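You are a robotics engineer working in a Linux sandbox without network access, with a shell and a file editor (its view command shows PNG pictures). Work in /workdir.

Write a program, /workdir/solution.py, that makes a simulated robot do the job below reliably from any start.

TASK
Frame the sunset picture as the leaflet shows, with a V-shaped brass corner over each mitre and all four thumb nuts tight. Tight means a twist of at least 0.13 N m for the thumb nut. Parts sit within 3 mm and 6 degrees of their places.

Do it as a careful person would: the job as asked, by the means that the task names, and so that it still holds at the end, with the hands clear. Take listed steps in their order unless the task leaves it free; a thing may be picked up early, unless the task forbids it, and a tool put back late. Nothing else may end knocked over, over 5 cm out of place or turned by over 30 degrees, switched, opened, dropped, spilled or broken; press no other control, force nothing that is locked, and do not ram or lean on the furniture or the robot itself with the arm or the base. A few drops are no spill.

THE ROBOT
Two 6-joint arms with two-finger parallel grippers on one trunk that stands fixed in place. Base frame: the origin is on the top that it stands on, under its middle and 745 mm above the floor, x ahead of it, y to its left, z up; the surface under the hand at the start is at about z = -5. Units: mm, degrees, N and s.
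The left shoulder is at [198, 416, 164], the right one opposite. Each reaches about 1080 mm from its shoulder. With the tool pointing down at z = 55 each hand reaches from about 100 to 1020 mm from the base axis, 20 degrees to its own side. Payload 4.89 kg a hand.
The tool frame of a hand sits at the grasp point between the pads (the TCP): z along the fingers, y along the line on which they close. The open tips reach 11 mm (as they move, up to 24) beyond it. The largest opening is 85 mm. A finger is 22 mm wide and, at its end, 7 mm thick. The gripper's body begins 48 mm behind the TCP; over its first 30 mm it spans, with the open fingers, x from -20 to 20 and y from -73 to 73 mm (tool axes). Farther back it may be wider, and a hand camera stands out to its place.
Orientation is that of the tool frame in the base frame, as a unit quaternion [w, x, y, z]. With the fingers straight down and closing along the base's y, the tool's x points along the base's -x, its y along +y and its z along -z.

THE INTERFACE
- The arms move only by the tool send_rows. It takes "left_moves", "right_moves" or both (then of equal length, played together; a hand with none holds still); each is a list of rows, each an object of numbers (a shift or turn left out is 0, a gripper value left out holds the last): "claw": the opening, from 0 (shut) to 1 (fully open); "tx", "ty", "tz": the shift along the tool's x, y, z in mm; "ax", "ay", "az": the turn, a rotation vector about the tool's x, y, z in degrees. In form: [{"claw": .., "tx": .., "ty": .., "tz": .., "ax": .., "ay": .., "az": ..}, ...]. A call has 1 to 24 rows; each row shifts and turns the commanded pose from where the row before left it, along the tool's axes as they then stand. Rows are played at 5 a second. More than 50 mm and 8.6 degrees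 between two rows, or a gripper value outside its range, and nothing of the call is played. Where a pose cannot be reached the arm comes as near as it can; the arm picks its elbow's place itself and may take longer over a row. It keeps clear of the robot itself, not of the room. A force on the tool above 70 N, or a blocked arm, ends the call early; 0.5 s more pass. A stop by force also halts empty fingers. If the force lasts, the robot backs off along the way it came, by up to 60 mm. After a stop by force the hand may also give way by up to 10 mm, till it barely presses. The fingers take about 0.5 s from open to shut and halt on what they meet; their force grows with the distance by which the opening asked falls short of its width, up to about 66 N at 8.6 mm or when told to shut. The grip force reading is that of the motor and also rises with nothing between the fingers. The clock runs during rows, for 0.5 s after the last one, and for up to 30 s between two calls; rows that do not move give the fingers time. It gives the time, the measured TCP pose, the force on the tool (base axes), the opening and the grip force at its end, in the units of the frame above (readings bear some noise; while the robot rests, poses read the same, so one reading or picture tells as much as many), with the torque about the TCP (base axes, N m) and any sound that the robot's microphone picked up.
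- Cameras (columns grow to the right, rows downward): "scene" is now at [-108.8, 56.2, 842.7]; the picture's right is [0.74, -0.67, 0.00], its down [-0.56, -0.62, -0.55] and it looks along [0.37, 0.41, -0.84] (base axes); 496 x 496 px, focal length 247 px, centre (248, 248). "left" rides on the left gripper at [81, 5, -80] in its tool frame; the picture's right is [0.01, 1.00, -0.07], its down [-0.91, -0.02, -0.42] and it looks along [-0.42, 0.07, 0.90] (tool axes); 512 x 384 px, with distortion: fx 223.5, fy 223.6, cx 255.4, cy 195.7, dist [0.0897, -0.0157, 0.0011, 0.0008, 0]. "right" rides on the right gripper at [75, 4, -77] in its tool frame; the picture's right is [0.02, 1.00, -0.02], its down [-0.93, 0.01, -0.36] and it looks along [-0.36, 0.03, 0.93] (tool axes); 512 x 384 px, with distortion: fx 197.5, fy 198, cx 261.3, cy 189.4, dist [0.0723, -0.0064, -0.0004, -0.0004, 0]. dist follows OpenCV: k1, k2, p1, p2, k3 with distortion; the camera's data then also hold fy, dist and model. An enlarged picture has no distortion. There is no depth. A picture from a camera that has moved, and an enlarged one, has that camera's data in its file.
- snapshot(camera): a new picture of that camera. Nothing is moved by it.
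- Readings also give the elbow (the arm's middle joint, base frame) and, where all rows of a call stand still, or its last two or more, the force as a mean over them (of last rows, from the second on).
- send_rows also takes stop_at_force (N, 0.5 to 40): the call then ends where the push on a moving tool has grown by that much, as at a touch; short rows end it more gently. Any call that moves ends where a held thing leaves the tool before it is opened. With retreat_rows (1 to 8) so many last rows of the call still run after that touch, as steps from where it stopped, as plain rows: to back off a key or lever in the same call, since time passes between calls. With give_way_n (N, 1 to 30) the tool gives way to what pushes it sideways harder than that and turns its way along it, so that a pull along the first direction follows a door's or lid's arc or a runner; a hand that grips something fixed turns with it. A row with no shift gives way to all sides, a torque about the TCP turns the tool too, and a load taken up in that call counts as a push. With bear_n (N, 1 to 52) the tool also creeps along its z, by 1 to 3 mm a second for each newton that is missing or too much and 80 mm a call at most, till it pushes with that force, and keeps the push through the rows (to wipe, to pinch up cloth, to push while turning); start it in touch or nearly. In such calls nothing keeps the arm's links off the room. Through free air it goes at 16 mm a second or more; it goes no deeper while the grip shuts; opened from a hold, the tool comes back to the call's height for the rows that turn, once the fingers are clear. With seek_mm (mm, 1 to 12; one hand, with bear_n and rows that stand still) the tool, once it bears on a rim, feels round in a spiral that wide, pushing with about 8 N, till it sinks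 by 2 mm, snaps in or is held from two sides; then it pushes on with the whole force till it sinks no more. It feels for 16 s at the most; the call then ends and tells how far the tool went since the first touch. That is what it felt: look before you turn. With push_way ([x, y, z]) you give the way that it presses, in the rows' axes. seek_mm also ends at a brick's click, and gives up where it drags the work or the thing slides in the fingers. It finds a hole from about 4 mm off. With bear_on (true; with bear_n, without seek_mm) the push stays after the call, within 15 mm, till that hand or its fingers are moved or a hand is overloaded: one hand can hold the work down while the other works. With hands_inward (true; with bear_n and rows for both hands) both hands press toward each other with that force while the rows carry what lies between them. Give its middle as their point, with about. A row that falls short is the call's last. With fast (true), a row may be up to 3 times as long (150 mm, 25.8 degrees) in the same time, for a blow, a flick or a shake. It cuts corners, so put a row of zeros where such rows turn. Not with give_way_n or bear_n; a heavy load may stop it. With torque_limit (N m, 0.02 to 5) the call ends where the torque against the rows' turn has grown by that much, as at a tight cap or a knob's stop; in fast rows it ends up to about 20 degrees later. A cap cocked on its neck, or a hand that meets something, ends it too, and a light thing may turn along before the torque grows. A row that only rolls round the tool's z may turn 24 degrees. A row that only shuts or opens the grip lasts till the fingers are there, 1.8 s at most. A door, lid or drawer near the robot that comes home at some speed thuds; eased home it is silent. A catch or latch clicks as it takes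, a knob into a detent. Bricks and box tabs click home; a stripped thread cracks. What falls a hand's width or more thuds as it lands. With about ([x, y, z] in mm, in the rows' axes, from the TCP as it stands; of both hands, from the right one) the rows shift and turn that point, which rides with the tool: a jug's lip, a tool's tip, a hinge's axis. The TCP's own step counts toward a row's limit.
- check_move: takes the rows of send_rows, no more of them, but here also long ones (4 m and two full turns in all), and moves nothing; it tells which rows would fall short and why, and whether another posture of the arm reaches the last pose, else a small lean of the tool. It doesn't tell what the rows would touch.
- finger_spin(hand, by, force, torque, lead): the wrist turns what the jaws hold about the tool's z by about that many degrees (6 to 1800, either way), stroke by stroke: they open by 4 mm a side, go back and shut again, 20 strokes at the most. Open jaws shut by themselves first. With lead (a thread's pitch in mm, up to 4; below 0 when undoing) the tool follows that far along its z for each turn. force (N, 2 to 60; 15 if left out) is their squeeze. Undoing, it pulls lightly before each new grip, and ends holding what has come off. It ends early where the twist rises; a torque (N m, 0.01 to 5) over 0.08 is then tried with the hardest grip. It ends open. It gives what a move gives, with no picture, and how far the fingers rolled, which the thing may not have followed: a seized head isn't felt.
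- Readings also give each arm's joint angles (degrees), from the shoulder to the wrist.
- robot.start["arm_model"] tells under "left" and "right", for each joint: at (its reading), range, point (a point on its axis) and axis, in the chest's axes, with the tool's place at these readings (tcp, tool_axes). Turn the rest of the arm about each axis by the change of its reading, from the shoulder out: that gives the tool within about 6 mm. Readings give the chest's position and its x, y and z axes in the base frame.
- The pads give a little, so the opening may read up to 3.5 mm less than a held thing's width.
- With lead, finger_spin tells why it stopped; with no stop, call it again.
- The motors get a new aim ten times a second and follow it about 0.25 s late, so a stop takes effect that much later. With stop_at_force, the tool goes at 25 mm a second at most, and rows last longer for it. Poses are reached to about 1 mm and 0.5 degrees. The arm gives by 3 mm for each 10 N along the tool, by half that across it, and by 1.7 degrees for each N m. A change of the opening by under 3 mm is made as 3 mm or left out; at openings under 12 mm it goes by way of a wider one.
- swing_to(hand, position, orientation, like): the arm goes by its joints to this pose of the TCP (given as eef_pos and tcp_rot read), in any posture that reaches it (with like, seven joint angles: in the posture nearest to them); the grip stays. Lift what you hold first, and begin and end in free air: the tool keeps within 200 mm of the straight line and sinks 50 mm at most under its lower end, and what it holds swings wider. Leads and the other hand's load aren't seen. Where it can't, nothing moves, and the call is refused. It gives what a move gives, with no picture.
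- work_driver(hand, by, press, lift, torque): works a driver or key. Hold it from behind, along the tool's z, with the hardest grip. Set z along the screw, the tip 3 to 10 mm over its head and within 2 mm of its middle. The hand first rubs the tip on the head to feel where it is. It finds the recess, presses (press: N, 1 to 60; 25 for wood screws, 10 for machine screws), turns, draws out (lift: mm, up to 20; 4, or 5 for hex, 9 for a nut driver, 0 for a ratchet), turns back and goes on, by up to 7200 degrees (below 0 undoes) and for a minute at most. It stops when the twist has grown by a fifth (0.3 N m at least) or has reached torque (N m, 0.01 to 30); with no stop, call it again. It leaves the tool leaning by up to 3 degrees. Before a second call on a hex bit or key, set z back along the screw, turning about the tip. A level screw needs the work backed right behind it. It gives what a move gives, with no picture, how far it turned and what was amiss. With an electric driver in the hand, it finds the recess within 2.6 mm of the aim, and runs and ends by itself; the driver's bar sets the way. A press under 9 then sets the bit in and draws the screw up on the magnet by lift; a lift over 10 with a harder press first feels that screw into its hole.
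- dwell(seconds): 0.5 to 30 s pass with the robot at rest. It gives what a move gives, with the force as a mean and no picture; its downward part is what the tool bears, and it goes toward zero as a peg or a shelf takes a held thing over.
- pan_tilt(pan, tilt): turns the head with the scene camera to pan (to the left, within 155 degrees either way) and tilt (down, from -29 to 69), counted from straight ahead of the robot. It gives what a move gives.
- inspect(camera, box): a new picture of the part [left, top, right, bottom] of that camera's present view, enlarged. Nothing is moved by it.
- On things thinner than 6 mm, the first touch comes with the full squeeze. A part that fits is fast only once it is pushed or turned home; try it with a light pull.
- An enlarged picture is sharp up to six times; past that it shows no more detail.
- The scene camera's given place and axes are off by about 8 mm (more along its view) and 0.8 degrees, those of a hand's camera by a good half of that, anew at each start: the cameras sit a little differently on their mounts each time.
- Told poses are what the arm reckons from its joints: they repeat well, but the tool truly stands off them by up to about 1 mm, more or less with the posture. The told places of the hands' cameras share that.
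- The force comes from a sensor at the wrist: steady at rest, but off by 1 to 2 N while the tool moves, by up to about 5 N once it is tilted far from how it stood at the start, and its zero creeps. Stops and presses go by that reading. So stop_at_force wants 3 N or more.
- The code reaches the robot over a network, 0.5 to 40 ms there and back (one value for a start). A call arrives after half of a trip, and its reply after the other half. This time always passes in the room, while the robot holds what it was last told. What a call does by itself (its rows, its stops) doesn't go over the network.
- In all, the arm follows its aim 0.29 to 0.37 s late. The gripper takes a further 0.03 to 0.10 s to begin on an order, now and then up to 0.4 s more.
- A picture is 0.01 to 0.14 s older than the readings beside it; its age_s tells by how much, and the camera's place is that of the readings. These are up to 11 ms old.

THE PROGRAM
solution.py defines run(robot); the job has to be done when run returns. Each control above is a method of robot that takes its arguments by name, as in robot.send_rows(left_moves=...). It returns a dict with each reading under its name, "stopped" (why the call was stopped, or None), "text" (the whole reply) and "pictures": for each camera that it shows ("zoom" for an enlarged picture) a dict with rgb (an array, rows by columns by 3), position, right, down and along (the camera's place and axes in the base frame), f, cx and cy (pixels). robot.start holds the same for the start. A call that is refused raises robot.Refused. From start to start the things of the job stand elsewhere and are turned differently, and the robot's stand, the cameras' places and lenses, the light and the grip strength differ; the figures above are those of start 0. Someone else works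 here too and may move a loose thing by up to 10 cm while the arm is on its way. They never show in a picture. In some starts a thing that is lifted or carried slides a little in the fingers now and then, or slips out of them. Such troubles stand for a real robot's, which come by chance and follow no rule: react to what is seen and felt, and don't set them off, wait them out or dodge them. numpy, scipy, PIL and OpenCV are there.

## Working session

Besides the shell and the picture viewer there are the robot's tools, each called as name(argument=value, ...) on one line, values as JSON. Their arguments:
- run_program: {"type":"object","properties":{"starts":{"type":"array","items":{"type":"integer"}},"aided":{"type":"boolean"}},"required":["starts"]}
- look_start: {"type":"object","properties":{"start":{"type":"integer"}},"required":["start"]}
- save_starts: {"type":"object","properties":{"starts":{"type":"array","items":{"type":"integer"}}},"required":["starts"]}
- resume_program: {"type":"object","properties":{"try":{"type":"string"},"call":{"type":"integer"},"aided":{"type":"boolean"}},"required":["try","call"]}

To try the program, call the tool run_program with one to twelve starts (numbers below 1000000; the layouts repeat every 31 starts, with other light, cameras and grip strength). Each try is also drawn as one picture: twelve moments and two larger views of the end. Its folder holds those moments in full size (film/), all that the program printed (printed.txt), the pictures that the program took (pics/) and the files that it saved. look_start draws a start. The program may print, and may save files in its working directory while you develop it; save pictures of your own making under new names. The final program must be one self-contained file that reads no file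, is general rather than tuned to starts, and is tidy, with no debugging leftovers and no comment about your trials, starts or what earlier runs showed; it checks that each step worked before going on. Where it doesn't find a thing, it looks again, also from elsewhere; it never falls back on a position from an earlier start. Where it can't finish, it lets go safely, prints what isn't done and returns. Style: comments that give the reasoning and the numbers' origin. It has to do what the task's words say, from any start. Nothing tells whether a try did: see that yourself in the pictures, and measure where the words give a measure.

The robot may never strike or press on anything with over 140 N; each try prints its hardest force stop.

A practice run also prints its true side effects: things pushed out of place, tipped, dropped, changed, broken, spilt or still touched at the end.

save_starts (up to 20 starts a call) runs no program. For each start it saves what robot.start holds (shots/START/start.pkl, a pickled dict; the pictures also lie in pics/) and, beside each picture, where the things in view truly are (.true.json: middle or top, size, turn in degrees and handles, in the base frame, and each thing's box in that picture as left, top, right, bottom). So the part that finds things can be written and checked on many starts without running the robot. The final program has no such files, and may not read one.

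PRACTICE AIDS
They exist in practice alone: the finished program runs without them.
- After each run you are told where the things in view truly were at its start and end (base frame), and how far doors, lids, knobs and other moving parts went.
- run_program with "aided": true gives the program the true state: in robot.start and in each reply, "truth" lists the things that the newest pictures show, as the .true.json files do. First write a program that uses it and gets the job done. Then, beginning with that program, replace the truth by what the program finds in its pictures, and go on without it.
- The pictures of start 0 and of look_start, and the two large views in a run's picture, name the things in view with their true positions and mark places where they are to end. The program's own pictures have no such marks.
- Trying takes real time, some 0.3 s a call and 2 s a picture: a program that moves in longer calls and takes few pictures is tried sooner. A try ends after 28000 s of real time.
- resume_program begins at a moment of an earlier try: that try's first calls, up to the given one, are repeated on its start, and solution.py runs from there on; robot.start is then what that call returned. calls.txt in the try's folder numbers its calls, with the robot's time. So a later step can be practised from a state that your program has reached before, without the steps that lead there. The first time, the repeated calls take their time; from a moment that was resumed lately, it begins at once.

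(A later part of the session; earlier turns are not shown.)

View /workdir/dev/m.png

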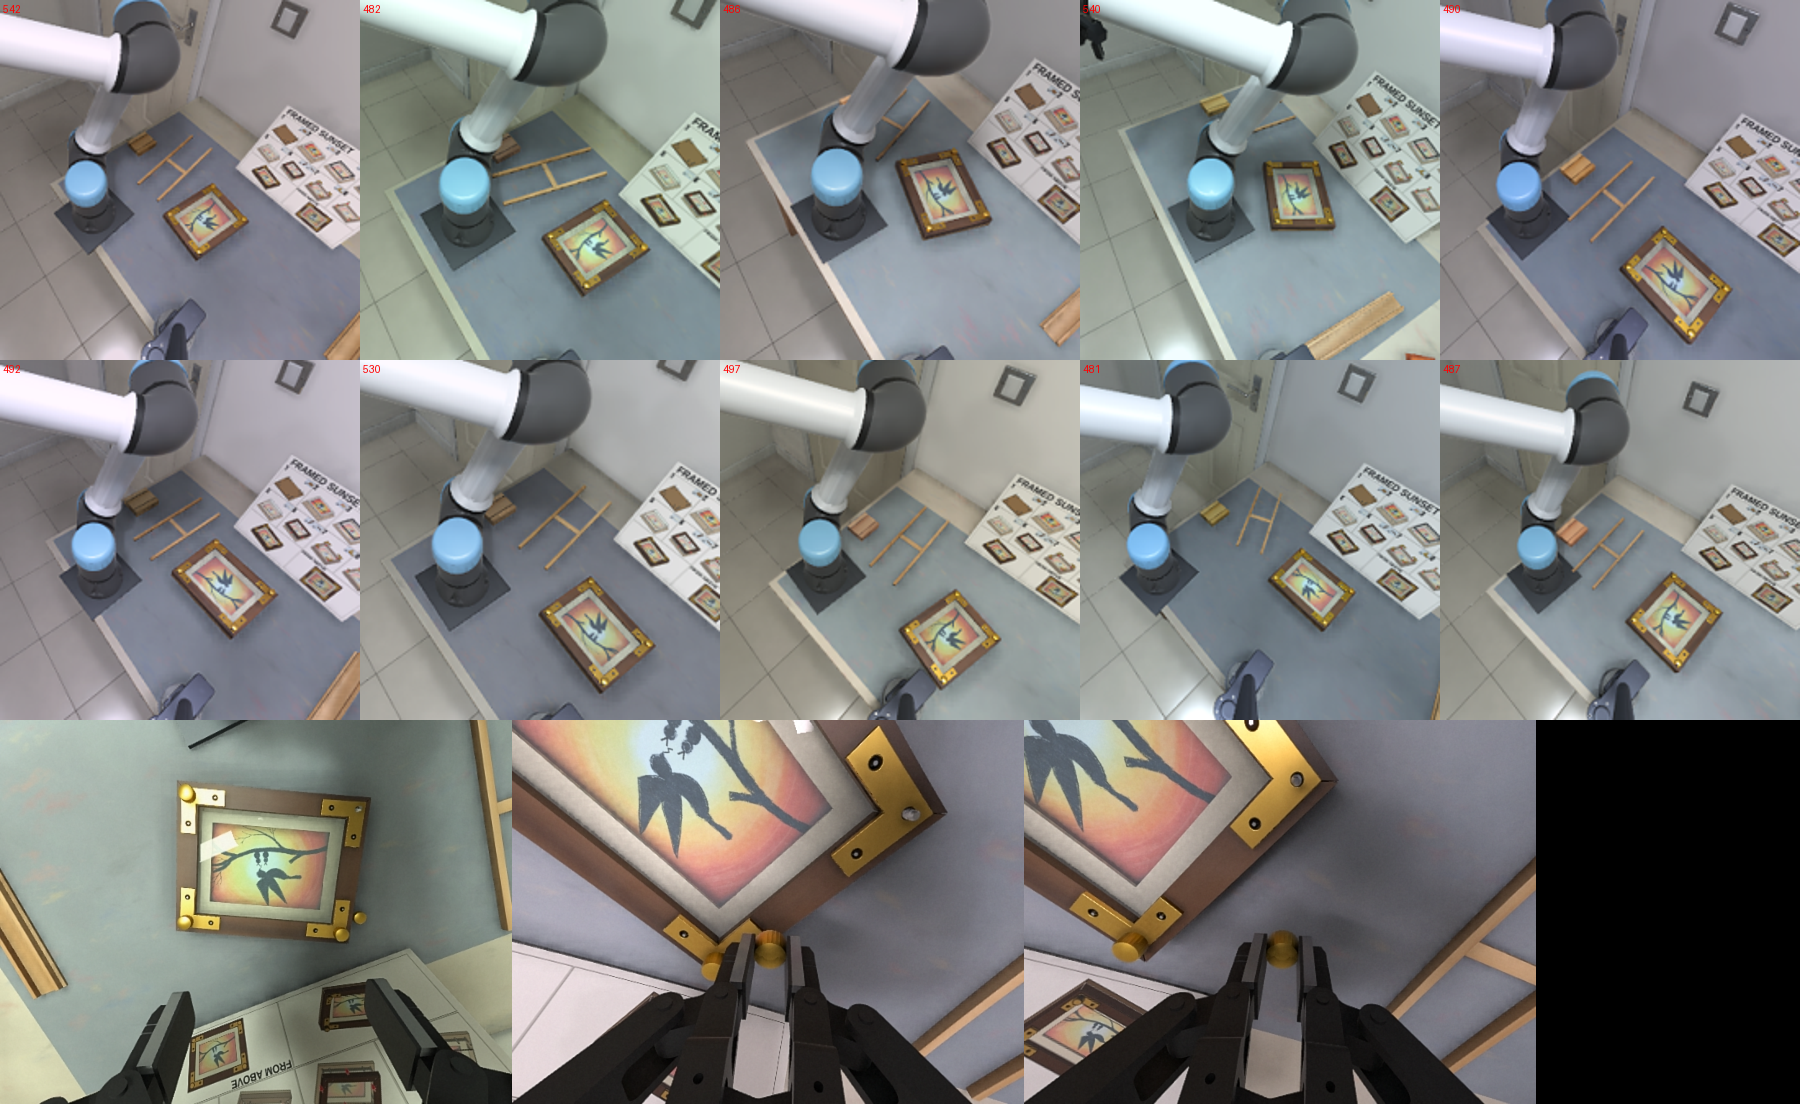

